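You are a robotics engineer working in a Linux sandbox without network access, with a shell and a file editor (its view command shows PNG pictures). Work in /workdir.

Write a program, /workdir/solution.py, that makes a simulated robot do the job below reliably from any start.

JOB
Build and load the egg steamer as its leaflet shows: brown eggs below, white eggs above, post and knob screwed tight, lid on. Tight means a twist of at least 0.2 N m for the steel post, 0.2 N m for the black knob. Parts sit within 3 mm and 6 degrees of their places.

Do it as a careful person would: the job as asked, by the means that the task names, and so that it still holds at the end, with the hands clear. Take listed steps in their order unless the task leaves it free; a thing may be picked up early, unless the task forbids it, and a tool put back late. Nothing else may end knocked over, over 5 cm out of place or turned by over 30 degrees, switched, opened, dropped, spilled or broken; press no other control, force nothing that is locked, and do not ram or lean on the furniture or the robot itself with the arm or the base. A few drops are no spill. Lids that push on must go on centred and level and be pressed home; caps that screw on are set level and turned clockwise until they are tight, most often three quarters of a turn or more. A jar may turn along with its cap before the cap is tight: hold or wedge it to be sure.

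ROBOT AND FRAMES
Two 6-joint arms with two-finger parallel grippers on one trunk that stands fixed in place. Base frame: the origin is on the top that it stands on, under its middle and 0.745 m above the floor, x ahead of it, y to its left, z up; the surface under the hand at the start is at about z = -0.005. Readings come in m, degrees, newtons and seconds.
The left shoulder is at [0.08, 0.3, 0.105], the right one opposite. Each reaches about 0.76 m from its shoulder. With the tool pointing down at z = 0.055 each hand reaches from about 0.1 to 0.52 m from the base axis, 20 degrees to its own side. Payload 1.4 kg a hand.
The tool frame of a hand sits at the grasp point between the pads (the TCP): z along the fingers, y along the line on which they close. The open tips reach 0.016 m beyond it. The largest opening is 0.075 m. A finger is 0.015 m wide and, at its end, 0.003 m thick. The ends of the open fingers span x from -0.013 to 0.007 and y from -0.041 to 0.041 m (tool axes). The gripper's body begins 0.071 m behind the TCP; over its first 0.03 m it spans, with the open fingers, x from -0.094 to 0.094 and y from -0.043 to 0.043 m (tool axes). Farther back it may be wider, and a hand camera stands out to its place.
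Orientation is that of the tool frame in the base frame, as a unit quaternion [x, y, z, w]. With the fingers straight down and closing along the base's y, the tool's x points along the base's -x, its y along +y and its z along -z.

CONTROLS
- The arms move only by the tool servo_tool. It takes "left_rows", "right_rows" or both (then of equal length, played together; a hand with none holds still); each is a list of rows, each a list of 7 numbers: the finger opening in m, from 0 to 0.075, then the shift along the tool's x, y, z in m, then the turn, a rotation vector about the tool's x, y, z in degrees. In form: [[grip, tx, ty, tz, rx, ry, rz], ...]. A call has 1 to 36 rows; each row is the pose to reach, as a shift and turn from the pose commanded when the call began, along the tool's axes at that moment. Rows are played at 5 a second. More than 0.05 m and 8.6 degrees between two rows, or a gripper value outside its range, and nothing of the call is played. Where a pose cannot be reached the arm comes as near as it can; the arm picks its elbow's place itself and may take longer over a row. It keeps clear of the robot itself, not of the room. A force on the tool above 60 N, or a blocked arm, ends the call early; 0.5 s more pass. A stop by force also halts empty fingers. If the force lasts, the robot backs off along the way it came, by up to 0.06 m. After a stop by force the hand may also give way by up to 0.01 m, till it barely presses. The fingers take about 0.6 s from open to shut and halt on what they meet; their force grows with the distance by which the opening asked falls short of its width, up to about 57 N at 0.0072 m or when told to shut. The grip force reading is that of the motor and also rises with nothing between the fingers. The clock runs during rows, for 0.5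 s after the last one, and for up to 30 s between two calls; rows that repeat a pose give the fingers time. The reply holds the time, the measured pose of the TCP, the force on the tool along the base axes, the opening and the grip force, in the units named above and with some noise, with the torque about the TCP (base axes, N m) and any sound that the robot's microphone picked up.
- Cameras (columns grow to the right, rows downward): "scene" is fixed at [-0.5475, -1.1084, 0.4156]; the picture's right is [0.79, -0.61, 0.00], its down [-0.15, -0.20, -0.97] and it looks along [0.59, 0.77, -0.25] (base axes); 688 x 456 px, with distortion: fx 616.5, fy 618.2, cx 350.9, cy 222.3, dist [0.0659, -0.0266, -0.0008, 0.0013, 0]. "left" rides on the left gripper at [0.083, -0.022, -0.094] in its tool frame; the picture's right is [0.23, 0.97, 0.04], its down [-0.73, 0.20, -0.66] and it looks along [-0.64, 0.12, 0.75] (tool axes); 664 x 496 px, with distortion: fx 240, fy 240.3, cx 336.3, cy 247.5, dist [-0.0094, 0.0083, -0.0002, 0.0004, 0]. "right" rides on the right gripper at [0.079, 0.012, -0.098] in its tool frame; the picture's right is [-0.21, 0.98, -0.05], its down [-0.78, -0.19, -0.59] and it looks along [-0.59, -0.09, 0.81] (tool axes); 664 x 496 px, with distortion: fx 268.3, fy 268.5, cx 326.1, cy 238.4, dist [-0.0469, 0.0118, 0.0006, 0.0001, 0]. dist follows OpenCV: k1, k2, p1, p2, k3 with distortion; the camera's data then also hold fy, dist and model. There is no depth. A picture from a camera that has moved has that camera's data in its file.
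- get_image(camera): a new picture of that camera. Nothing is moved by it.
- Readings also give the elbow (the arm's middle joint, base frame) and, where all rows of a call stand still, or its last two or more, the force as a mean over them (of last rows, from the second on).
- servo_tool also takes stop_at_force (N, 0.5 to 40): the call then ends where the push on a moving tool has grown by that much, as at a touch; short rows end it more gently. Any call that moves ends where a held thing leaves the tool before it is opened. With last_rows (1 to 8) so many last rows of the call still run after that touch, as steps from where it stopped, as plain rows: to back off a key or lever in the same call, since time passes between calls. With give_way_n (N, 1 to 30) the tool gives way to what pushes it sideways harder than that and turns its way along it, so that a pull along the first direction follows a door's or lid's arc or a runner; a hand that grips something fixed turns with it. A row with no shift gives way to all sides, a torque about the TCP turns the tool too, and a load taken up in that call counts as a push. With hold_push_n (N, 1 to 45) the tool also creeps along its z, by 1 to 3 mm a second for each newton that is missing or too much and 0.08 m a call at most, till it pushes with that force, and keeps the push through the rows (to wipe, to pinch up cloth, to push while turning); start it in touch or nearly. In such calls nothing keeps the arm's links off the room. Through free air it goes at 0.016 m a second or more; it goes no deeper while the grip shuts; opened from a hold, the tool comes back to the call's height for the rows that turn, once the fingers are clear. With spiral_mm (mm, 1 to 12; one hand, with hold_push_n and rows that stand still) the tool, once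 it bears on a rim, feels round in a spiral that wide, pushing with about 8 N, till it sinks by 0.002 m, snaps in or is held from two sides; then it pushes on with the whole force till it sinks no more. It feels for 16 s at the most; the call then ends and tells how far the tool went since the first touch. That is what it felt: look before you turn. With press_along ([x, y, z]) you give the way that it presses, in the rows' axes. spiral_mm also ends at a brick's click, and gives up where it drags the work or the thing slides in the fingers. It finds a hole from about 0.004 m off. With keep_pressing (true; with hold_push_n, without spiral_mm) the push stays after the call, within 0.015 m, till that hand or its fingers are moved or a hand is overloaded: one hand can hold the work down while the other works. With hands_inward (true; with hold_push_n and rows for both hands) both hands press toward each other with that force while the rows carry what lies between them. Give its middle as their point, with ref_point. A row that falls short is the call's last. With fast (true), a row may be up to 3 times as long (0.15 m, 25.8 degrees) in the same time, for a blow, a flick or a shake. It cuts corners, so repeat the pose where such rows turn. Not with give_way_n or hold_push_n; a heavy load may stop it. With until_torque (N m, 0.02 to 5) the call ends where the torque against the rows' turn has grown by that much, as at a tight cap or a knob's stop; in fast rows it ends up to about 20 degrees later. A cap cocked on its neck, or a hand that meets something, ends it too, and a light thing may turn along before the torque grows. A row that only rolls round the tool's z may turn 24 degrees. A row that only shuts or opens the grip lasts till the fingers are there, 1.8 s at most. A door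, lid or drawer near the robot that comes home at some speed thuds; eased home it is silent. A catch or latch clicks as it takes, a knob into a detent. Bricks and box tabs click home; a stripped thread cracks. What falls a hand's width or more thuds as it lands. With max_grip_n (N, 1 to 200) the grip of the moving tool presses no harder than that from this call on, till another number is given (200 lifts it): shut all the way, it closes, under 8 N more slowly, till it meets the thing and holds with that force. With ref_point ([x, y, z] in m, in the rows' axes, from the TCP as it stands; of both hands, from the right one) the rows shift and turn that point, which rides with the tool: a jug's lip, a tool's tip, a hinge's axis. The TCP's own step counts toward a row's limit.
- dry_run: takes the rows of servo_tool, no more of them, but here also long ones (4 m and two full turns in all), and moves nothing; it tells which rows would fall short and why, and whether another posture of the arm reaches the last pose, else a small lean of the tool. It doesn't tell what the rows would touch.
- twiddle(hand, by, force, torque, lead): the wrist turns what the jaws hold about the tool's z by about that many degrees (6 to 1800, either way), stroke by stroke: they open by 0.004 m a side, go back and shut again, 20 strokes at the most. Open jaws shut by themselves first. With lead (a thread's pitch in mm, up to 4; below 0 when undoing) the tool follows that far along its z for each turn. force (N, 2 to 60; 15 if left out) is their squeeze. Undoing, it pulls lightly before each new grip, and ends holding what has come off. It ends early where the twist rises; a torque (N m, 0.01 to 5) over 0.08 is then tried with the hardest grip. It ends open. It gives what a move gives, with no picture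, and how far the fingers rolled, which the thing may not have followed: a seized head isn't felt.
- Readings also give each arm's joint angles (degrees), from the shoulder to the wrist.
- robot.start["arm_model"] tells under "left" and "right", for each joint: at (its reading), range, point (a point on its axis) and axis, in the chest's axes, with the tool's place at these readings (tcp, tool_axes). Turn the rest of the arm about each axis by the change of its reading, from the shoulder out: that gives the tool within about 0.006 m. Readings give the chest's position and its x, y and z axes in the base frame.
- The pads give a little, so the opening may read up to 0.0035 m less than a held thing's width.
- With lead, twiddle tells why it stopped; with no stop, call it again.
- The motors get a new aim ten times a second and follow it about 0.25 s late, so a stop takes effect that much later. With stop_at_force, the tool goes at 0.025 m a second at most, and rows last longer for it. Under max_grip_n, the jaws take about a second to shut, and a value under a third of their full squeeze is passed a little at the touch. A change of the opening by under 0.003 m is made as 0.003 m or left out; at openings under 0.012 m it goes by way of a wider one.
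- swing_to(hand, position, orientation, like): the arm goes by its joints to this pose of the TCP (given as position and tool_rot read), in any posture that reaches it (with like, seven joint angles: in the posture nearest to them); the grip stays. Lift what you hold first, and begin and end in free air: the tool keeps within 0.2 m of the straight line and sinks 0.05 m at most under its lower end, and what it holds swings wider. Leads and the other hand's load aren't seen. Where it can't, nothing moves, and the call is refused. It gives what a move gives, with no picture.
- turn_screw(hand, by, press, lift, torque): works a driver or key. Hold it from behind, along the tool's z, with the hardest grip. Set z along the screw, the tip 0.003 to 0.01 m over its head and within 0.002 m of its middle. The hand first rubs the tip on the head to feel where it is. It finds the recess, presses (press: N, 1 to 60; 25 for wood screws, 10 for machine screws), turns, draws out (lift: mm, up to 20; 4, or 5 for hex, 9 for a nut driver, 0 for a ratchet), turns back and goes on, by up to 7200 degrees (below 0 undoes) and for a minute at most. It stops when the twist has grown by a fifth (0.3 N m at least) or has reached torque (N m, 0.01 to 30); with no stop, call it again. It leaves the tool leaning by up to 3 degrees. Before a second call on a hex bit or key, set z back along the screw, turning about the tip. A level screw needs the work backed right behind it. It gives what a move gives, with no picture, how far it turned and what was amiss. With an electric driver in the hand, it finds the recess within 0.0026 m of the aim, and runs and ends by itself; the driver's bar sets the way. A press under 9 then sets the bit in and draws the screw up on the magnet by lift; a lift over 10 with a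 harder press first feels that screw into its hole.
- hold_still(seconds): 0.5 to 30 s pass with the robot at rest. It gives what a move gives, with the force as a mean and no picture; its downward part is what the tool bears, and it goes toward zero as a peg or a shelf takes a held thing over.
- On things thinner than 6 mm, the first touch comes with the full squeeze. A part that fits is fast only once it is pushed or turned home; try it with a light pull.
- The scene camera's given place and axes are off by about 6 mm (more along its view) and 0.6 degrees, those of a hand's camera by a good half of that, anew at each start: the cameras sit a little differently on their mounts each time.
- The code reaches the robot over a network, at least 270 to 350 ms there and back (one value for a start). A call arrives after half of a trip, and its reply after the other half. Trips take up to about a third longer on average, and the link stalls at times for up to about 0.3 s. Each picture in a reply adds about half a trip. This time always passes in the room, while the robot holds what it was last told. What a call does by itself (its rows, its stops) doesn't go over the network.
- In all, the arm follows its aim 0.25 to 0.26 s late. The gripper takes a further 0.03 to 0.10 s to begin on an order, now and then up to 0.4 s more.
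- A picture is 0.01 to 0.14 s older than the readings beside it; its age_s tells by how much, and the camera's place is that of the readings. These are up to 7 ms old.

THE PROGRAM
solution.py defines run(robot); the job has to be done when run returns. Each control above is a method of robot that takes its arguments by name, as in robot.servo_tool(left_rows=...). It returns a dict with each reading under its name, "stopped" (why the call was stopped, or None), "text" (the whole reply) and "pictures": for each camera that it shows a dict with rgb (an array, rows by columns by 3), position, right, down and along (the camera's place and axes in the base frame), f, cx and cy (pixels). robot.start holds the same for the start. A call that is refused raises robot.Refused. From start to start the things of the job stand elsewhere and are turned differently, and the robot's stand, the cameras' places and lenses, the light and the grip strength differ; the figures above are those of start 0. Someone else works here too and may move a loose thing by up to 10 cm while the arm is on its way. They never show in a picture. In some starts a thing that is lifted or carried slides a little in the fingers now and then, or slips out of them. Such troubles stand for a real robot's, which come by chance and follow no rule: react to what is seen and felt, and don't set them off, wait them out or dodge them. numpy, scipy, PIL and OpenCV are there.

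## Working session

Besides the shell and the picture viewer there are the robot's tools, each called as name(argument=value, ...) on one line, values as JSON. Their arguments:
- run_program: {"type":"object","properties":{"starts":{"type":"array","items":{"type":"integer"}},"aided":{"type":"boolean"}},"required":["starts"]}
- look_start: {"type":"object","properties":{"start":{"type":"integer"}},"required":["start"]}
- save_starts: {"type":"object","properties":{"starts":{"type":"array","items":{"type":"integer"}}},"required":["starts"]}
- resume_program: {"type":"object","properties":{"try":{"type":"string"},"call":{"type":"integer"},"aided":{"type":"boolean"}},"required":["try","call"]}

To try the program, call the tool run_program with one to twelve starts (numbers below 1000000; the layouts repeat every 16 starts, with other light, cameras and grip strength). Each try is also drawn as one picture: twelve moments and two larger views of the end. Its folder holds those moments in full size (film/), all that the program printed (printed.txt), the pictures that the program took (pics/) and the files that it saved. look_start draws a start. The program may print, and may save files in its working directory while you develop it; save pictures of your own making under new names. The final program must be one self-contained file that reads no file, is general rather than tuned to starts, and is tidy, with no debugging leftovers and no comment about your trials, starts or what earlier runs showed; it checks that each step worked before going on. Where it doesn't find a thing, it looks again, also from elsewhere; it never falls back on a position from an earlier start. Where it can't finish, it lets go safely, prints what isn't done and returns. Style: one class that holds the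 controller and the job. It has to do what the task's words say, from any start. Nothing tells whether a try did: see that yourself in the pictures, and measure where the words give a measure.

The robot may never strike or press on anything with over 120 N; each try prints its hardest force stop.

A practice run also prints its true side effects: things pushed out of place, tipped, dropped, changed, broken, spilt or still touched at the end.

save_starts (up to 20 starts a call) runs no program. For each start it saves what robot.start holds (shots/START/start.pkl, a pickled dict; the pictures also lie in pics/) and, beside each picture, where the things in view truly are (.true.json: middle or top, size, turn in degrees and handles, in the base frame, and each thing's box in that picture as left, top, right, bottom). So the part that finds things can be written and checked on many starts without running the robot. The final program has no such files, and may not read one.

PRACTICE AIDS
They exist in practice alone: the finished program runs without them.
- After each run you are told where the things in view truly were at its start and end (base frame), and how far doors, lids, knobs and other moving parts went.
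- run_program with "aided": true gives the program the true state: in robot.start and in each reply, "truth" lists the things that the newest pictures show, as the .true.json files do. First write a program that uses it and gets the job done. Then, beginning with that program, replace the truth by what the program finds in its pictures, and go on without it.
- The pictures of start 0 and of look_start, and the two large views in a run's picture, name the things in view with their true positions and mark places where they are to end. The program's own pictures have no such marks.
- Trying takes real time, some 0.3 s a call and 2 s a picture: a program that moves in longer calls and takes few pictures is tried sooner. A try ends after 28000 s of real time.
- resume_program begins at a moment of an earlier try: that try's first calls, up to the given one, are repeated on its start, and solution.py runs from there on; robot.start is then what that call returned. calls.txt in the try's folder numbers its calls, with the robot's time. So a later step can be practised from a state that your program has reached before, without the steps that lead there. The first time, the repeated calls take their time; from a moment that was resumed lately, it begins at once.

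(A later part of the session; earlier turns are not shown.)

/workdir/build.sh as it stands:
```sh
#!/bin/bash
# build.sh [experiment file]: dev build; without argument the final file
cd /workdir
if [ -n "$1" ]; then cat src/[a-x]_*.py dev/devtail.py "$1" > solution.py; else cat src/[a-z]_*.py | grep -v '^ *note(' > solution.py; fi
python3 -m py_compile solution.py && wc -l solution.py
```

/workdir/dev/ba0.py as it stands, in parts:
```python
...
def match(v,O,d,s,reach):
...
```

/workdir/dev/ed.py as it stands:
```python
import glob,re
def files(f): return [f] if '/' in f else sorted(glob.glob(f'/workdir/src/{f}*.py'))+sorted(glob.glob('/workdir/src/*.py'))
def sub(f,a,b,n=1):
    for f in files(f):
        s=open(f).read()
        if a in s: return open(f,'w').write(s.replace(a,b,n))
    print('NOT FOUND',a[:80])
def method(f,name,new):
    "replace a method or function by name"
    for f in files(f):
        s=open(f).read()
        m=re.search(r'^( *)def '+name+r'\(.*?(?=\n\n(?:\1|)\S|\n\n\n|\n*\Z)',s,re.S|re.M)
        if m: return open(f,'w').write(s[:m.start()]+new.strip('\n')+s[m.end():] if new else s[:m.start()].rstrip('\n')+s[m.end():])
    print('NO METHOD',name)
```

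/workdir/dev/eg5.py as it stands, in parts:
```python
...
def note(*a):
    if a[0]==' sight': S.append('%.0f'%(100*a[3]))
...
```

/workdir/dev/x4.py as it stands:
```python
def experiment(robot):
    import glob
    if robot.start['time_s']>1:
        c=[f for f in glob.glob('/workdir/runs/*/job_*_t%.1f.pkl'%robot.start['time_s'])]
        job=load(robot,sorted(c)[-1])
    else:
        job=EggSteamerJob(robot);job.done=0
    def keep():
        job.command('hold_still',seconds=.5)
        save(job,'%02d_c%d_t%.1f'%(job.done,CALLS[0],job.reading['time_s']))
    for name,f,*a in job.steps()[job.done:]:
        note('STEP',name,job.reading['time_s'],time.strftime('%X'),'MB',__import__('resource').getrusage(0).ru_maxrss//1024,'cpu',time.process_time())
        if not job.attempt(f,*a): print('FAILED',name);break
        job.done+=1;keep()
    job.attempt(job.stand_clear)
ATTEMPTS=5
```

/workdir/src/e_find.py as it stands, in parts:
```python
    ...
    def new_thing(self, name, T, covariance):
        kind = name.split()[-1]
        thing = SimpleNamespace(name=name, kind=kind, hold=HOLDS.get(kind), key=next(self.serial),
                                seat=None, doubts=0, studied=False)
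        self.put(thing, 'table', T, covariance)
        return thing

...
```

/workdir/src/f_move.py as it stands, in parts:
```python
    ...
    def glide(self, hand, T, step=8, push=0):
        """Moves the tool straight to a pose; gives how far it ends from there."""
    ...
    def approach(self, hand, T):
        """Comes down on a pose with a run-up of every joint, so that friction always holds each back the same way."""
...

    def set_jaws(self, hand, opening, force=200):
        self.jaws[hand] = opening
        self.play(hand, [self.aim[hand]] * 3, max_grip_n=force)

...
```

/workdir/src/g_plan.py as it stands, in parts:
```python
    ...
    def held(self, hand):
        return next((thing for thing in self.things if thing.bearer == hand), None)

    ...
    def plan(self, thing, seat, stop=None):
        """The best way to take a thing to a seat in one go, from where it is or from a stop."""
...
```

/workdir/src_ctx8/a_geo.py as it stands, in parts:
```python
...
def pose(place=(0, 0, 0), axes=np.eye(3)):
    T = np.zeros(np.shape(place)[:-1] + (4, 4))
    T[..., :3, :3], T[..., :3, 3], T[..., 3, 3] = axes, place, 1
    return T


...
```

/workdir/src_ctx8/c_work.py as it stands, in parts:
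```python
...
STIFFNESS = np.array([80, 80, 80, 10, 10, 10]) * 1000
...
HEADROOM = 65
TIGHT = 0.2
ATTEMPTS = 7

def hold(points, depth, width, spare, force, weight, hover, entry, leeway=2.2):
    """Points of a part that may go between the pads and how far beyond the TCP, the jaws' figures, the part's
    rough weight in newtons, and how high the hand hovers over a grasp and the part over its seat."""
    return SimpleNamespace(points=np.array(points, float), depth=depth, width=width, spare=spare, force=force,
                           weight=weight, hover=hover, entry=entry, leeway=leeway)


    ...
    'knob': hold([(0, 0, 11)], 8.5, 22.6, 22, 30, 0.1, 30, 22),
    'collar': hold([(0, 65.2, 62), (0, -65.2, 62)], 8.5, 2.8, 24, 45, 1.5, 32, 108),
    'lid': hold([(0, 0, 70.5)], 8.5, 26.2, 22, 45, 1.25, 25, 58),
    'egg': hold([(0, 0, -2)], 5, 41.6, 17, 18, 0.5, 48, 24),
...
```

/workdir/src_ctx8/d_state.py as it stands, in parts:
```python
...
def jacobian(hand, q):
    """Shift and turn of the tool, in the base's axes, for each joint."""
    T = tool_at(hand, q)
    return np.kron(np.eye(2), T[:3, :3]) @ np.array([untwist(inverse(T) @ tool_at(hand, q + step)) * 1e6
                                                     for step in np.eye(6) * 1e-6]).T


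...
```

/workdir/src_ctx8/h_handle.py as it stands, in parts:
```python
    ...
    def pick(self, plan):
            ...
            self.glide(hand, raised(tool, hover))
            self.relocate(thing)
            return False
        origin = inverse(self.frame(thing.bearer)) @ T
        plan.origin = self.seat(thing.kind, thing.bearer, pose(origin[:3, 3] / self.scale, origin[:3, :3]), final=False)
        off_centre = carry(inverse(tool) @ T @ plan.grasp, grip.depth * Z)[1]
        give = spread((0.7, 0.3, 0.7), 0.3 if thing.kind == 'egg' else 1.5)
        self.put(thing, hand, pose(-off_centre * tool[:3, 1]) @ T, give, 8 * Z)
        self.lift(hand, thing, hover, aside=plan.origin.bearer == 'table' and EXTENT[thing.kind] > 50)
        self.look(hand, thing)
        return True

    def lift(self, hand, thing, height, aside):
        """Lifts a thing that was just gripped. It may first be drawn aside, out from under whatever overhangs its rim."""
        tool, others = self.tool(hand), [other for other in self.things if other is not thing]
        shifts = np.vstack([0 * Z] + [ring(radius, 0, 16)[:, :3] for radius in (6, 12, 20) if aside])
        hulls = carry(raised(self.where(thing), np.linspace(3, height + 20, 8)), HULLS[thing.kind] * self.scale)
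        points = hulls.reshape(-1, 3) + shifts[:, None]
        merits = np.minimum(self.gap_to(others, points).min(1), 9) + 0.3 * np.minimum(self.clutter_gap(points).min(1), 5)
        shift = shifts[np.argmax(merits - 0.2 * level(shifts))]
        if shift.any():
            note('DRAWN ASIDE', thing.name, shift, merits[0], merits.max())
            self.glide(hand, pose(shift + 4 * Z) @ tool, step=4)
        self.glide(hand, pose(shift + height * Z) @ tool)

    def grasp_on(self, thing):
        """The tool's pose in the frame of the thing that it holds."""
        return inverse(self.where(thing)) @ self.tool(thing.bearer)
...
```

```bash
cd /workdir && grep -n "PICK glass lid" -A160 runs/051_start404/notes.txt | grep -v " sight\| est " | sed -n 28,200p | cut -c1-180; grep "PICK glass lid" -A160 runs/051_start302/notes.txt | grep -v " sight\| est " | sed -n 22,200p | cut -c1-180
```

```text
1701-731 EGGS [2, 0, 2] [0, 0, 1] [-146.0, 81.0, -126.0] [([0.317, -0.086], [0.0, 0.062])] [[0.317, -0.087]]
1702-731 glide [-13.96   0.53 -20.06] dq [-0.01  0.88  1.53  1.9  -0.04  0.09] F [-4.3, 0.5, -8.2]
1703-732 EGGS [2, 0, 2] [0, 0, 1] [-146.0, 81.0, -126.0] [([0.317, -0.086], [0.0, 0.062])] [[0.317, -0.087]]
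1707-732 look right [True]
1709-732 path 0 1033.00 True True
1710-733 EGGS [2, 0, 2] [9, 0, 1] [-146.0, 81.0, -126.0] [([0.317, -0.086], [0.0, 0.062])] [[0.317, -0.087]]
1711-734 EGGS [2, 0, 2] [9, 0, 1] [-146.0, 81.0, -126.0] [([0.317, -0.086], [0.0, 0.062])] [[0.317, -0.087]]
1724-734 look right [True, None, None, None, True, True, True, True]
1733-735 EGGS [2, 0, 2] [15, 0, 1] [-146.0, 81.0, -126.0] [([0.317, -0.086], [0.0, 0.062])] [[0.317, -0.087]]
1734-735 glide [ -3.63  -4.33 -16.78] dq [0.07 1.7  0.66 1.93 0.48 0.07] F [1.0, 0.1, -6.5]
1735-736 EGGS [2, 0, 2] [17, 0, 1] [-146.0, 81.0, -126.0] [([0.317, -0.086], [0.0, 0.062])] [[0.317, -0.087]]
1736-736 approach [ -2.53  -4.98 -15.79] dq [-0.07  1.35  0.98  1.36  0.56 -0.17] sag [-0.    0.3  -0.02 -0.19 -0.17  0.2 ] F [0.0, 1.7, -5.7]
1737-737 EGGS [2, 0, 2] [20, 0, 1] [-146.0, 81.0, -126.0] [([0.317, -0.086], [0.0, 0.062])] [[0.317, -0.087]]
1738-737 approach [-6.54 -3.34 -7.14] dq [-0.03  0.32  0.3   1.86 -0.58  0.18] sag [ 0.05 -0.84 -0.85 -1.34 -0.65  0.35] F [-0.6, 0.2, -5.2]
1739-738 EGGS [2, 0, 2] [20, 0, 1] [-146.0, 81.0, -126.0] [([0.317, -0.086], [0.0, 0.062])] [[0.317, -0.087]]
1740-738 approach [-5.27 -4.47 -5.19] dq [-0.27  0.13  0.18  1.77 -0.49  0.11] sag [ 0.08 -1.11 -1.11 -2.   -0.16  0.19] F [0.3, 1.1, -3.2]
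1741-739 EGGS [2, 0, 2] [20, 0, 1] [-146.0, 81.0, -126.0] [([0.317, -0.086], [0.0, 0.062])] [[0.317, -0.087]]
1742-739 approach [-7.15 -3.83 -2.56] dq [ 0.36 -0.1  -0.17  2.15  0.18  0.06] sag [ 0.31 -1.22 -1.26 -2.    0.25  0.1 ] F [-0.9, 0.3, -5.6]
1743-740 EGGS [2, 0, 2] [20, 0, 1] [-146.0, 81.0, -126.0] [([0.317, -0.086], [0.0, 0.062])] [[0.317, -0.087]]
1744-740 approach [-5.5  -4.44 -4.49] dq [ 0.02  0.23 -0.12  2.07  0.01  0.  ] sag [ 0.01 -1.14 -1.12 -2.    0.1   0.05] F [-0.5, 0.5, -5.0]
1745-741 EGGS [2, 0, 2] [20, 0, 1] [-146.0, 81.0, -126.0] [([0.317, -0.086], [0.0, 0.062])] [[0.317, -0.087]]
1746-741 glide [-4.52 -3.55 -6.17] dq [ 0.08  0.42  0.13  1.63  0.08 -0.03] F [4.3, 2.3, -3.0]
1747-742 EGGS [2, 0, 2] [20, 0, 1] [-146.0, 81.0, -126.0] [([0.317, -0.086], [0.0, 0.062])] [[0.317, -0.087]]
1748-742 approach [-4.12 -3.59 -1.67] dq [ 0.11 -0.02 -0.21  1.6   0.31  0.1 ] sag [-0.01 -1.33 -1.02 -2.    0.09  0.05] F [0.5, 1.0, -5.4]
1749-743 EGGS [2, 0, 2] [20, 0, 1] [-146.0, 81.0, -126.0] [([0.317, -0.086], [0.0, 0.062])] [[0.317, -0.087]]
1750-743 approach [-3.   -4.67 -2.46] dq [-0.47 -0.28  0.32  1.03 -0.44 -0.37] sag [-0.11 -1.32 -0.84 -2.   -0.17 -0.04] F [-0.8, 0.1, -3.2]
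1751-744 EGGS [2, 0, 2] [21, 0, 1] [-146.0, 81.0, -126.0] [([0.317, -0.086], [0.0, 0.062])] [[0.317, -0.087]]
1752-744 approach [-3.15 -1.18 -2.55] dq [0.3  0.07 0.1  0.8  0.3  0.29] sag [ 0.29 -1.09 -1.11 -2.    0.2   0.28] F [0.3, 1.0, -4.1]
1753-745 EGGS [2, 0, 2] [21, 0, 1] [-146.0, 81.0, -126.0] [([0.317, -0.086], [0.0, 0.062])] [[0.317, -0.087]]
1754-745 approach [-4.03 -2.08 -2.39] dq [ 0.26  0.17 -0.2   1.4   0.18 -0.05] sag [ 0.03 -1.15 -1.19 -2.   -0.05  0.03] F [-0.9, 0.4, -5.4]
1755-746 EGGS [2, 0, 2] [21, 0, 1] [-146.0, 81.0, -126.0] [([0.317, -0.086], [0.0, 0.062])] [[0.317, -0.087]]
1756-746 approach [-3.67 -5.55 -2.  ] dq [-0.48 -0.04 -0.2   1.81 -0.35 -0.28] sag [-0.19 -1.29 -1.02 -2.   -0.2   0.07] F [1.1, 2.3, -2.5]
1757-747 EGGS [2, 0, 2] [21, 0, 1] [-146.0, 81.0, -126.0] [([0.317, -0.086], [0.0, 0.062])] [[0.317, -0.087]]
1764-747 look right [True, None, None, None, True]
1770-748 EGGS [2, 0, 2] [21, 0, 1] [-146.0, 81.0, -126.0] [([0.317, -0.086], [0.0, 0.062])] [[0.317, -0.087]]
1771-748 approach [-5.4  -3.72 -1.3 ] dq [ 0.15 -0.5   0.25  1.31  0.18  0.26] sag [ 0.21 -1.26 -0.85 -2.    0.09  0.3 ] F [-0.1, 0.4, -3.2]
1772-749 EGGS [2, 0, 2] [21, 0, 1] [-146.0, 81.0, -126.0] [([0.317, -0.086], [0.0, 0.062])] [[0.317, -0.087]]
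1773-749 approach [-5.18 -3.31 -1.13] dq [ 0.14 -0.13 -0.22  1.71  0.08  0.16] sag [ 0.09 -0.83 -1.07 -2.   -0.06  0.08] F [-0.4, 0.1, -4.2]
1774-750 EGGS [2, 0, 2] [21, 0, 1] [-146.0, 81.0, -126.0] [([0.317, -0.086], [0.0, 0.062])] [[0.317, -0.087]]
1775-750 approach [-5.08 -3.52 -1.35] dq [ 0.02 -0.15 -0.16  1.67 -0.13 -0.05] sag [-0.03 -0.72 -0.88 -2.   -0.13 -0.06] F [-2.1, -0.6, -3.2]
1776-751 EGGS [2, 0, 2] [21, 0, 1] [-146.0, 81.0, -126.0] [([0.317, -0.086], [0.0, 0.062])] [[0.317, -0.087]]
1777-751 approach [-4.88 -4.43 -1.32] dq [-0.05 -0.33  0.03  1.56  0.03 -0.01] sag [-0.05 -0.6  -0.75 -2.   -0.02 -0.01] F [-0.6, 0.0, 0.5]
1778-752 EGGS [2, 0, 2] [21, 0, 1] [-146.0, 81.0, -126.0] [([0.317, -0.086], [0.0, 0.062])] [[0.317, -0.087]]
1779-752 approach [-5.28 -3.1  -1.13] dq [ 0.19 -0.12 -0.23  1.71  0.11  0.2 ] sag [-0.01 -0.32 -0.77 -2.   -0.04  0.  ] F [0.4, 0.8, 3.2]
1780-753 EGGS [2, 0, 2] [21, 0, 1] [-146.0, 81.0, -126.0] [([0.317, -0.086], [0.0, 0.062])] [[0.317, -0.087]]
1781-753 approach [-0.59 -0.77  0.04] dq [-0.    0.21 -0.38  0.63  0.06 -0.07] sag [-0.17 -0.22 -0.58 -2.   -0.13 -0.17] F [-0.7, 0.1, -0.7]
1782-753 PECKS glass lid 1
1783-754 EGGS [2, 0, 2] [21, 0, 1] [-146.0, 81.0, -126.0] [([0.317, -0.086], [0.0, 0.062])] [[0.317, -0.087]]
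1784-755 EGGS [2, 0, 2] [21, 0, 1] [-146.0, 81.0, -126.0] [([0.317, -0.086], [0.0, 0.062])] [[0.317, -0.087]]
1785-756 EGGS [2, 0, 2] [21, 0, 1] [-146.0, 81.0, -126.0] [([0.317, -0.086], [0.0, 0.062])] [[0.317, -0.087]]
1786-756 glide [6.63 4.44 7.4 ] dq [-0.15 -0.31 -0.18 -2.22 -0.07 -0.06] F [-3.8, -1.8, -4.5]
1787-757 EGGS [2, 0, 2] [21, 0, 1] [-146.0, 81.0, -126.0] [([0.317, -0.086], [0.0, 0.062])] [[0.317, -0.087]]
1791-757 look right [None, None, None, None, True]
1797-757 SEAT glass lid True [-0.42 -0.31  0.11] 0.24
1798-758 EGGS [2, 0, 2] [21, 0, 1] [-146.0, 81.0, -126.0] [([0.317, -0.086], [0.0, 0.062])] [[0.317, -0.087]]
1799-758 SAVED 19_c758_t1838.7
1800-759 EGGS [2, 0, 2] [21, 0, 1] [-146.0, 81.0, -126.0] [([0.317, -0.086], [0.0, 0.062])] [[0.317, -0.087]]
1801-760 EGGS [2, 0, 2] [21, 0, 1] [-146.0, 81.0, -126.0] [([0.317, -0.086], [0.0, 0.062])] [[0.317, -0.087]]
1802-760 path 0 124.90 True True
1803-761 EGGS [2, 0, 2] [21, 0, 1] [-146.0, 81.0, -126.0] [([0.317, -0.086], [0.0, 0.062])] [[0.317, -0.087]]
1804-761 path 0 900.25 True True
1805-762 EGGS [2, 0, 2] [21, 0, 1] [-146.0, 81.0, -126.0] [([0.317, -0.086], [0.0, 0.062])] [[0.317, -0.087]]
708 EGGS [1, 0, 0] [0, 1, 1] [47.0, -2.0, -170.0] [([0.27, 0.181], [-0.001, 0.062])] [[0.271, 0.18]]
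708 look left [True]
709 EGGS [1, 0, 0] [0, 1, 1] [47.0, -2.0, -170.0] [([0.27, 0.181], [-0.001, 0.062])] [[0.271, 0.18]]
709 approach [0.86 0.07 1.47] dq [ 0.11 -0.19  0.14 -0.29  0.27  0.49] sag [-0.06  0.29  0.21 -0.19 -0.12  0.23] F [0.3, 0.0, 2.3]
709 before [ 453.31 -106.45   84.29]
710 EGGS [1, 0, 0] [0, 1, 1] [47.0, -2.0, -170.0] [([0.27, 0.181], [-0.001, 0.062])] [[0.271, 0.18]]
710 touch 29.40 6.40 [-0.79 -0.31 -4.4 ]
711 EGGS [1, 0, 0] [0, 1, 1] [47.0, -2.0, -170.0] [([0.27, 0.181], [-0.001, 0.062])] [[0.271, 0.18]]
711 squeeze 29.00 44.90 [-0.79 -0.31 -4.4 ]
711 gripped 29.00 28.66 44.90
712 EGGS [1, 0, 0] [0, 1, 1] [47.0, -2.0, -170.0] [([0.27, 0.181], [-0.001, 0.062])] [[0.271, 0.18]]
712 glide [ -6.68   5.56 -22.35] dq [-0.18  1.28  1.36  0.96 -0.25 -0.06] F [-4.8, 5.6, -7.5]
713 EGGS [1, 0, 0] [0, 1, 1] [47.0, -2.0, -170.0] [([0.27, 0.181], [-0.001, 0.062])] [[0.271, 0.18]]
713 look left [True]
713 path 0 1061.66 True True
714 EGGS [1, 0, 0] [0, 1, 1] [47.0, -2.0, -170.0] [([0.27, 0.181], [-0.001, 0.062])] [[0.271, 0.18]]
715 EGGS [1, 0, 0] [0, 1, 1] [47.0, -2.0, -170.0] [([0.27, 0.181], [-0.001, 0.062])] [[0.271, 0.18]]
715 look left [True, None, None, None, None, True, None, True]
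716 EGGS [1, 0, 0] [0, 3, 1] [47.0, -2.0, -170.0] [([0.27, 0.181], [-0.001, 0.062])] [[0.271, 0.18]]
716 glide [ -4.47   2.86 -12.15] dq [ 0.16  1.17  0.85  1.62  0.18 -0.02] F [2.2, -1.1, -2.6]
717 EGGS [1, 0, 0] [0, 4, 1] [47.0, -2.0, -170.0] [([0.27, 0.181], [-0.001, 0.062])] [[0.271, 0.18]]
717 approach [ -4.12   1.72 -12.45] dq [-0.17  0.98  1.18  1.07  0.06  0.15] sag [-0.06  0.29  0.21 -0.19 -0.12  0.23] F [0.5, 1.5, -3.0]
718 EGGS [1, 0, 0] [0, 4, 1] [47.0, -2.0, -170.0] [([0.27, 0.181], [-0.001, 0.062])] [[0.271, 0.18]]
718 approach [-5.24  3.88 -6.75] dq [0.29 0.62 0.14 1.97 0.23 0.21] sag [ 0.09 -0.55 -0.8  -1.1  -0.17  0.11] F [0.3, 1.2, -5.7]
719 EGGS [1, 0, 0] [0, 4, 1] [47.0, -2.0, -170.0] [([0.27, 0.181], [-0.001, 0.062])] [[0.271, 0.18]]
719 approach [-6.1   3.2  -3.11] dq [-0.1  -0.32  0.24  1.52 -0.01 -0.  ] sag [-0.16 -1.08 -0.91 -2.   -0.36 -0.07] F [0.8, -0.6, -3.5]
720 EGGS [1, 0, 0] [0, 4, 1] [47.0, -2.0, -170.0] [([0.27, 0.181], [-0.001, 0.062])] [[0.271, 0.18]]
720 approach [-3.74  2.66 -3.18] dq [ 0.12  0.31 -0.12  1.43  0.05  0.04] sag [-0.07 -0.8  -1.11 -2.   -0.35 -0.07] F [0.0, 0.9, -3.9]
721 EGGS [1, 0, 0] [0, 4, 1] [47.0, -2.0, -170.0] [([0.27, 0.181], [-0.001, 0.062])] [[0.271, 0.18]]
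721 approach [-5.5   2.6  -3.29] dq [-0.25 -0.09  0.13  1.48 -0.2  -0.22] sag [-0.17 -1.07 -1.01 -2.   -0.39 -0.1 ] F [1.4, 2.1, -4.8]
722 EGGS [1, 0, 0] [0, 4, 1] [47.0, -2.0, -170.0] [([0.27, 0.181], [-0.001, 0.062])] [[0.271, 0.18]]
722 glide [-5.5   3.22 -1.59] dq [ 0.19 -0.1  -0.23  1.75  0.24 -0.13] F [1.2, -0.7, -3.3]
723 EGGS [1, 0, 0] [0, 4, 1] [47.0, -2.0, -170.0] [([0.27, 0.181], [-0.001, 0.062])] [[0.271, 0.18]]
723 approach [-4.04  2.96 -1.35] dq [ 0.21 -0.01 -0.23  1.44  0.18  0.2 ] sag [ 0.04 -0.99 -1.13 -2.   -0.23  0.08] F [1.1, 2.6, -7.1]
724 EGGS [1, 0, 0] [0, 4, 1] [47.0, -2.0, -170.0] [([0.27, 0.181], [-0.001, 0.062])] [[0.271, 0.18]]
724 approach [-3.79  1.58 -1.74] dq [-0.26  0.04 -0.1   1.16 -0.2  -0.18] sag [-0.14 -0.98 -0.93 -2.   -0.38 -0.08] F [0.5, 1.5, -4.5]
725 EGGS [1, 0, 0] [0, 4, 1] [47.0, -2.0, -170.0] [([0.27, 0.181], [-0.001, 0.062])] [[0.271, 0.18]]
725 approach [-3.3   1.86 -2.08] dq [ 0.1  -0.11  0.13  0.88  0.18 -0.01] sag [ 0.08 -1.02 -0.84 -2.   -0.21  0.07] F [0.2, -0.5, -3.1]
726 EGGS [1, 0, 0] [0, 4, 1] [47.0, -2.0, -170.0] [([0.27, 0.181], [-0.001, 0.062])] [[0.271, 0.18]]
726 approach [-3.3   2.17 -1.95] dq [-0.02 -0.03  0.02  1.01 -0.04  0.17] sag [-0.01 -0.93 -0.95 -2.   -0.36  0.08] F [-0.1, 1.8, -5.5]
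727 EGGS [1, 0, 0] [0, 4, 1] [47.0, -2.0, -170.0] [([0.27, 0.181], [-0.001, 0.062])] [[0.271, 0.18]]
727 approach [-3.81  2.28 -1.82] dq [-0.13  0.06 -0.13  1.28 -0.25 -0.24] sag [ 0.01 -0.9  -0.97 -2.   -0.33 -0.07] F [-1.7, 1.8, -6.5]
728 EGGS [1, 0, 0] [0, 4, 1] [47.0, -2.0, -170.0] [([0.27, 0.181], [-0.001, 0.062])] [[0.271, 0.18]]
728 look left [True, None, None, None, None]
729 EGGS [1, 0, 0] [0, 4, 1] [47.0, -2.0, -170.0] [([0.27, 0.181], [-0.001, 0.062])] [[0.271, 0.18]]
729 approach [-2.54  2.04 -1.24] dq [ 0.26  0.01 -0.08  0.89  0.23  0.07] sag [ 0.12 -0.95 -0.86 -2.   -0.12  0.13] F [1.0, 1.3, -5.6]
730 EGGS [1, 0, 0] [0, 4, 1] [47.0, -2.0, -170.0] [([0.27, 0.181], [-0.001, 0.062])] [[0.271, 0.18]]
730 approach [-2.82  1.55 -1.54] dq [ 0.01 -0.11  0.09  0.74  0.06  0.01] sag [-0.1  -0.96 -0.79 -2.   -0.32  0.07] F [0.1, 0.6, -4.2]
731 EGGS [1, 0, 0] [0, 4, 1] [47.0, -2.0, -170.0] [([0.27, 0.181], [-0.001, 0.062])] [[0.271, 0.18]]
731 approach [-4.1   1.88 -1.11] dq [-0.24 -0.16 -0.08  1.16 -0.17 -0.04] sag [-0.12 -0.86 -0.86 -2.   -0.37  0.07] F [0.5, 1.9, -3.7]
732 EGGS [1, 0, 0] [0, 4, 1] [47.0, -2.0, -170.0] [([0.27, 0.181], [-0.001, 0.062])] [[0.271, 0.18]]
732 approach [-2.66  2.53 -1.53] dq [ 0.49  0.01 -0.06  0.97  0.44  0.19] sag [ 0.09 -0.73 -0.79 -2.   -0.22  0.1 ] F [0.3, 0.5, -3.0]
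733 EGGS [1, 0, 0] [0, 4, 1] [47.0, -2.0, -170.0] [([0.27, 0.181], [-0.001, 0.062])] [[0.271, 0.18]]
733 approach [-2.43  1.54 -2.22] dq [ 0.24  0.18 -0.01  0.84  0.34  0.11] sag [-0.32 -0.73 -0.74 -2.   -0.6  -0.06] F [0.4, 2.2, -5.3]
734 EGGS [1, 0, 0] [0, 5, 1] [47.0, -2.0, -170.0] [([0.27, 0.181], [-0.001, 0.062])] [[0.271, 0.18]]
734 approach [-3.84  0.52  0.44] dq [-0.52 -0.44 -0.06  0.8  -0.3  -0.44] sag [-0.53 -0.89 -0.73 -2.   -0.88 -0.15] F [-0.4, 3.0, -5.5]
734 PECKS glass lid 1
735 EGGS [1, 0, 0] [0, 5, 1] [47.0, -2.0, -170.0] [([0.27, 0.181], [-0.001, 0.062])] [[0.271, 0.18]]
736 EGGS [1, 0, 0] [0, 5, 1] [47.0, -2.0, -170.0] [([0.27, 0.181], [-0.001, 0.062])] [[0.271, 0.18]]
737 EGGS [1, 0, 0] [0, 5, 1] [47.0, -2.0, -170.0] [([0.27, 0.181], [-0.001, 0.062])] [[0.271, 0.18]]
737 glide [ 6.81 -4.22 10.61] dq [-0.46 -0.45 -0.75 -2.1  -0.71 -0.13] F [-0.4, 0.8, -2.9]
738 EGGS [1, 0, 0] [0, 5, 1] [47.0, -2.0, -170.0] [([0.27, 0.181], [-0.001, 0.062])] [[0.271, 0.18]]
738 look left [None, None, None, None, True]
738 SEAT glass lid True [-0.72  0.2   0.6 ] 0.37
739 EGGS [1, 0, 0] [0, 5, 1] [47.0, -2.0, -170.0] [([0.27, 0.181], [-0.001, 0.062])] [[0.271, 0.18]]
739 SAVED 19_c739_t1701.5
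740 EGGS [1, 0, 0] [0, 5, 1] [47.0, -2.0, -170.0] [([0.27, 0.181], [-0.001, 0.062])] [[0.271, 0.18]]
741 EGGS [1, 0, 0] [0, 5, 1] [47.0, -2.0, -170.0] [([0.27, 0.181], [-0.001, 0.062])] [[0.271, 0.18]]
741 path 0 130.18 True True
742 EGGS [1, 0, 0] [0, 5, 1] [47.0, -2.0, -170.0] [([0.27, 0.181], [-0.001, 0.062])] [[0.271, 0.18]]
742 path 0 631.72 True True
743 EGGS [1, 0, 0] [0, 5, 1] [47.0, -2.0, -170.0] [([0.27, 0.181], [-0.001, 0.062])] [[0.271, 0.18]]
```

```bash
cd /workdir && cat > dev/wt.py <<'E'
import glob,re,numpy as np,collections
W=collections.defaultdict(dict)
for f in sorted(glob.glob('/workdir/runs/0[2-9]*/notes.txt')):
    name=None;free=[];held=[];st=0
    for l in open(f):
        m=re.match(r'\d+ PICK (\w+ \w+)',l)
        if m: name=m[1];free=[];held=[];st=0
        if ' gripped ' in l: st=1
        m=re.match(r'\d+ approach .* F \[(.*)\]',l)
        if m and name: (held if st else free).append(float(m[1].split(',')[2]))
        if (' PECKS ' in l or ' SEAT ' in l) and name:
            if len(held)>2 and free: W[name].setdefault(f.split('start')[1].split('/')[0],[]).append(1.3-np.median(held[:5]))
            name=None
for n,d in W.items():
    v=np.sort([np.mean(x) for x in d.values()]);print(n,len(v),np.round(v,1))
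E
python3 dev/wt.py
```

```text
egg rack 36 [-0.1 -0.1 -0.1  0.   0.1  0.1  0.2  0.3  0.3  0.3  0.4  0.4  0.4  0.4
  0.5  0.5  0.5  0.5  0.6  0.6  0.6  0.6  0.6  0.6  0.7  0.8  0.8  0.8
  0.8  1.   1.   1.   1.   1.1  1.5  1.8]
steel post 36 [-0.6 -0.2  0.   0.2  0.2  0.3  0.3  0.4  0.4  0.4  0.5  0.6  0.6  0.6
  0.6  0.6  0.7  0.7  0.7  0.7  0.7  0.7  0.7  0.8  0.8  0.8  0.8  1.
  1.   1.1  1.1  1.1  1.4  1.6  1.6  1.6]
brown egg 36 [-0.4 -0.1 -0.1 -0.1 -0.   0.1  0.2  0.2  0.2  0.2  0.2  0.3  0.3  0.3
  0.3  0.3  0.3  0.4  0.4  0.4  0.5  0.5  0.6  0.7  0.8  0.8  0.8  0.8
  0.9  0.9  0.9  1.   1.   1.2  1.2  1.5]
glass collar 36 [-0.1  0.2  0.3  0.5  0.9  1.   1.2  1.3  1.3  1.6  1.6  2.2  2.2  2.3
  2.4  2.4  2.5  2.6  2.6  2.7  2.7  2.7  2.9  3.   3.1  3.2  3.2  3.2
  3.3  3.3  3.4  3.5  3.7  3.7  4.   4.7]
black knob 36 [-2.1 -1.  -1.  -0.9 -0.9 -0.8 -0.7 -0.5 -0.4 -0.4 -0.2 -0.1 -0.1  0.
  0.   0.   0.1  0.1  0.1  0.1  0.1  0.1  0.2  0.3  0.4  0.4  0.5  0.5
  0.6  0.7  0.7  0.8  0.8  0.9  1.   1.7]
white egg 36 [-0.6 -0.4 -0.1  0.   0.1  0.1  0.1  0.1  0.1  0.2  0.2  0.2  0.2  0.4
  0.4  0.4  0.4  0.4  0.4  0.5  0.5  0.5  0.6  0.6  0.6  0.7  0.7  0.7
  0.7  0.7  0.8  0.8  0.8  0.9  0.9  1.1]
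glass lid 33 [0.6 0.8 0.8 1.1 1.2 1.2 1.5 1.6 1.7 1.8 1.9 2.1 2.1 2.2 2.3 2.5 2.5 2.6
 2.7 2.7 2.8 3.1 3.2 3.5 3.7 3.7 3.7 3.8 4.7 4.8 4.8 5.2 6.5]
```

```bash
cd /workdir && ls -d src_ctx* && grep -n "weight" src/*.py
```

```text
src_ctx1
src_ctx2
src_ctx3
src_ctx4
src_ctx5
src_ctx6
src_ctx7
src_ctx8
src/c_vision.py:101:            weights = found / (1 + ((gaps - slopes @ step) / (0.4 * reach)) ** 2) ** 2 / (0.4 * reach) ** 2
src/c_vision.py:102:            information = slopes.T * weights @ slopes
src/c_vision.py:103:            step = np.linalg.solve(information + stiffness, slopes.T * weights @ gaps - stiffness @ change)
src/c_vision.py:107:                           pull=slopes.T * weights @ misses, strain=float(change @ stiffness @ change),
src/c_vision.py:167:    weight = (maps[0, 100:] != 0).sum(0) @ np.exp(1j * SKY_STEP * np.arange(SKY_COLUMNS))
src/c_vision.py:168:    columns = np.clip(wrap(bearings - np.angle(weight)) / SKY_STEP, -320, 320) + np.angle(weight) / SKY_STEP
src/c_vision.py:180:    covered = (ranges < radii[-1]) & (np.abs(wrap(bearings - np.angle(weight))) < 320 * SKY_STEP)
src/c_work.py:22:def hold(points, depth, width, spare, force, weight, hover, entry, leeway=2.2):
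src/c_work.py:24:    rough weight in newtons, and how high the hand hovers over a grasp and the part over its seat."""
src/c_work.py:26:                           weight=weight, hover=hover, entry=entry, leeway=leeway)
src/d_state.py:11:    """How far the joints give under the hand's weight without their motors noticing."""
src/e_find.py:78:        place, weights, supports = self.where(thing)[:3, 3], [], []
src/e_find.py:81:            fit = self.measure(views[i], thing) if ranges[i] < 700 and len(weights) < most else None
src/e_find.py:85:                weights.append(fit.share ** 2 / fit.blur)
src/e_find.py:88:        best = np.argsort(-np.multiply(weights, np.power(supports, 3)))[:3]
src/e_find.py:89:        weights, supports = np.array(weights)[best], np.array(supports)[best]
src/e_find.py:90:        return (weights @ supports + 0.2 * (SUPPORT[thing.kind] - 0.25)) / (weights.sum() + 0.2)
src/e_find.py:167:                weight = (300 / ranges[shown]) ** 4
src/e_find.py:168:                seen[shown] += weight
src/e_find.py:169:                bare[shown] += weight * (plain & (np.linalg.norm(tints, axis=1) < 0.09) & (np.abs(light) < 0.8))
src/e_find.py:170:                blue[shown] += weight * (tints[:, 2] - tints[:, 0] > 0.3)
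src/f_move.py:73:        weight = load.hold.weight * self.scale ** 3 if load else 0
src/f_move.py:78:            torques = (weight - push) * J[2] + weight * np.cross(tool_at(hand, q)[:3, :3] @ centre, Z) @ J[3:]
src/h_handle.py:288:        heavy = plan.thing.hold.weight > 1
```

```bash
cd /workdir && cp -r src src_ctx9 && PYTHONPATH=dev python3 - <<'E'
from ed import *
sub('f',"weight = load.hold.weight * self.scale ** 3 if load else 0","weight = load.weight if load else 0")
sub('e',"seat=None, doubts=0, studied=False)","seat=None, doubts=0, studied=False, weight=0)")
sub('f','''    def set_jaws(self, hand, opening, force=200):''','''    def weigh(self, hand, T):
        """Learns the weight of a hand's load from how far it draws the tool below a pose in free air."""
        load, rise = self.held(hand), jacobian(hand, self.q[hand])[2]
        for _ in range(4):
            miss = self.approach(hand, T)[2]
            load.weight = np.clip(load.weight - 0.9 * miss / (rise @ (rise / STIFFNESS)), 0, 10)
            note('WEIGHT', load.name, load.weight, miss)
            if abs(miss) < 4:
                break

    def set_jaws(self, hand, opening, force=200):''')
sub('h','''        self.glide(hand, pose(shift + height * Z) @ tool)
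''','''        self.glide(hand, pose(shift + height * Z) @ tool)
        if thing.hold.weight > HEAVY:
            self.weigh(hand, pose(shift + height * Z) @ tool)
''')
sub('h',"heavy = plan.thing.hold.weight > 1","heavy = plan.thing.hold.weight > HEAVY")
sub('h','''        self.lift(hand, thing, hover, aside''','''        thing.weight = grip.weight * self.scale ** 3
        self.lift(hand, thing, hover, aside''')
sub('c_w',"TIGHT = 0.2\n","HEAVY = 1\nTIGHT = 0.2\n")
sub('c_w',"24, 45, 1.5, 32, 108)","24, 45, 2.1, 32, 108)")
sub('c_w',"22, 45, 1.25, 25, 58)","22, 45, 2.1, 30, 65)")
E
./build.sh dev/x4.py; ls runs/051_start403/job_*; grep -v "EGGS\| sight\| est " runs/051_start403/notes.txt | grep -n "TROUBLE" | head
```

```text
2230 solution.py
runs/051_start403/job_01_c129_t462.0.pkl
runs/051_start403/job_02_c167_t541.5.pkl
runs/051_start403/job_03_c222_t640.6.pkl
runs/051_start403/job_04_c344_t876.2.pkl
runs/051_start403/job_05_c355_t917.1.pkl
runs/051_start403/job_06_c381_t969.1.pkl
runs/051_start403/job_07_c410_t1030.1.pkl
runs/051_start403/job_08_c441_t1100.8.pkl
runs/051_start403/job_09_c455_t1159.5.pkl
runs/051_start403/job_10_c484_t1214.6.pkl
runs/051_start403/job_11_c513_t1273.8.pkl
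runs/051_start403/job_12_c556_t1384.5.pkl
runs/051_start403/job_13_c613_t1601.4.pkl
runs/051_start403/job_14_c624_t1645.9.pkl
runs/051_start403/job_15_c651_t1709.3.pkl
runs/051_start403/job_16_c677_t1757.6.pkl
792:743 TROUBLE neither hand can take the white egg 
882:802 TROUBLE neither hand can take the white egg 
968:853 TROUBLE neither hand can take the white egg 
1067:920 TROUBLE neither hand can take the white egg 
1143:973 TROUBLE neither hand can take the white egg 
```

resume_program(try="051_start404", call=718, aided=true)

```text
start 404: the program ran to its end; ended at 1844 s after 40 calls; force stops 0; side effects: none; picture: runs/052_start404/film.png
truly, at the start (base frame, m): steamer base middle [0.318, -0.086, 0.031], turned -75.0 degrees; egg rack middle [0.348, -0.307, 0.008], turned -171.0 degrees; glass collar middle [0.49, -0.08, 0.041], turned 115.0 degrees; egg rack middle [0.439, 0.177, 0.008], turned -157.0 degrees; glass lid middle [0.536, -0.315, 0.042], turned -167.0 degrees; brown egg middle [0.083, 0.114, 0.029], turned -104.0 degrees; brown egg middle [0.124, -0.034, 0.029], turned 128.0 degrees; brown egg middle [0.182, 0.347, 0.029], turned 149.0 degrees; white egg middle [0.283, 0.241, 0.036], turned 123.0 degrees; white egg middle [0.438, 0.324, 0.029], turned -154.0 degrees; white egg middle [0.172, 0.05, 0.029], turned 179.0 degrees; steel post middle [0.173, -0.206, 0.01], turned -69.0 degrees; black knob middle [0.197, -0.376, 0.013], turned 35.0 degrees; egg holder middle [0.259, 0.164, 0.009], turned -81.0 degrees; yellow topping pot middle [0.385, -0.518, 0.025], turned 102.0 degrees; purple topping pot middle [0.443, -0.601, 0.025], turned 67.0 degrees
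truly, at the end (base frame, m): steamer base middle [0.317, -0.086, 0.031], turned -76.0 degrees; egg rack middle [0.318, -0.087, 0.043], turned -136.0 degrees; glass collar middle [0.317, -0.086, 0.075], turned 133.0 degrees; egg rack middle [0.317, -0.087, 0.115], turned -148.0 degrees; glass lid middle [0.317, -0.086, 0.15], turned -128.0 degrees; white egg middle [0.357, -0.086, 0.128], turned -174.0 degrees; white egg middle [0.297, -0.054, 0.128], turned 160.0 degrees; white egg middle [0.299, -0.122, 0.129], turned 155.0 degrees; black knob middle [0.317, -0.086, 0.137], turned 21.0 degrees; yellow topping pot middle [0.385, -0.518, 0.025], turned 102.0 degrees; red topping pot middle [0.331, -0.647, 0.025], turned 78.0 degrees; egg holder middle [0.259, 0.164, 0.009], turned -81.0 degrees; purple topping pot middle [0.443, -0.601, 0.025], turned 67.0 degrees; green topping pot middle [0.351, -0.751, 0.025], turned 72.0 degrees
```

```bash
cd /workdir && grep "gripped" -A120 runs/052_start404/notes.txt | grep -v " sight\| est " | cut -c1-150 | awk '/EGGS/{e=$3$4$5$6$7$8; if(e==p) next; p=e} {print}'
```

```text
731 gripped 28.10 28.11 45.30
732 EGGS [2, 0, 2] [0, 0, 1] [-146.0, 81.0, -126.0] [([0.317, -0.086], [0.0, 0.062])] [[0.317, -0.087]]
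732 glide [-14.01  -0.11 -24.03] dq [-0.09  1.14  2.    1.36 -0.09 -0.09] F [-6.5, 1.5, -9.2]
733 approach [-15.68   0.26 -23.46] dq [-0.09  1.06  1.82  2.02 -0.19  0.01] sag [-0.05  0.11  0.61 -0.8  -0.09  0.2 ] F [-0.2, -0.5, -5.4]
733 WEIGHT glass lid 6.97 -23.46
734 approach [-1.83  0.79 -3.95] dq [0.13 0.16 0.42 0.02 0.22 0.42] sag [-0.05  0.11  0.61 -0.8  -0.09  0.2 ] F [-0.1, 0.0, -4.9]
734 WEIGHT glass lid 7.71 -3.95
735 look right [True]
735 path 0 969.26 True True
737 look right [True, None, None, None, None, True, True, True]
738 glide [ 1.26  1.56 -4.32] dq [-0.23  0.42  0.53 -0.64 -0.55  0.25] F [3.7, 1.6, -3.6]
739 approach [ 0.86  0.45 -2.16] dq [-0.18  0.17  0.32 -0.39 -0.22  0.29] sag [-0.05  0.11  0.61 -0.8  -0.09  0.2 ] F [1.9, 2.0, -3.9]
740 glide [ 0.52 -0.18 -1.26] dq [-0.2   0.26 -0.06  0.09 -0.3  -0.21] F [2.4, 1.3, -4.7]
741 approach [-1.66  0.12 -0.  ] dq [ 0.23 -0.18  0.1   0.16  0.06 -0.06] sag [ 0.11 -0.03  0.33 -0.47  0.1  -0.04] F [-0.2, 0.8, -5.5]
742 approach [ 0.67  0.92 -0.42] dq [-0.02  0.38 -0.3   0.1  -0.11  0.08] sag [-0.09  0.12  0.25 -0.6   0.05  0.01] F [-0.7, 0.5, -4.4]
743 approach [ 0.05 -1.65 -0.75] dq [-0.3  -0.51  0.73 -0.54 -0.2  -0.2 ] sag [-0.08 -0.21  0.5  -0.69  0.14 -0.06] F [-0.7, 0.5, -5.3]
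744 approach [0.63 1.53 0.21] dq [ 0.22  0.22 -0.17 -0.17  0.21  0.11] sag [ 0.18  0.23 -0.12 -0.23  0.31  0.12] F [-3.1, 0.3, -7.6]
745 approach [-0.26  0.63 -0.18] dq [ 0.24  0.02  0.03 -0.07  0.32  0.23] sag [-0.01  0.04  0.02 -0.09  0.13  0.02] F [-2.8, -1.1, -8.2]
746 look right [True, None, None, None, None]
747 approach [ 0.62 -1.98  1.77] dq [-0.54  0.09 -0.57  0.67 -0.55 -0.51] sag [-0.22  0.02 -0.01 -0.02 -0.14 -0.17] F [-1.3, 0.0, -4.9]
748 approach [-0.09 -0.14 -0.52] dq [-0.02  0.03  0.06  0.01  0.02  0.18] sag [ 0.24 -0.06  0.48 -0.59  0.32  0.27] F [-2.8, 0.0, -8.2]
749 approach [-0.1   0.15  2.14] dq [ 0.3  -0.1  -0.3   0.19  0.57  0.11] sag [ 0.25 -0.08  0.43 -0.6   0.3   0.11] F [-1.4, 0.3, -5.5]
749 PECKS glass lid 1
752 glide [ 0.08  1.36 -3.06] dq [ 0.36 -0.07  0.84 -0.87  0.38 -0.03] F [-0.5, -2.6, -2.4]
753 look right [None, None, None, None, True]
753 SEAT glass lid True [-0.15 -0.19  1.1 ] 0.42
754 SAVED 19_c754_t1832.4
756 path 0 125.34 True True
757 path 0 872.67 True True
```

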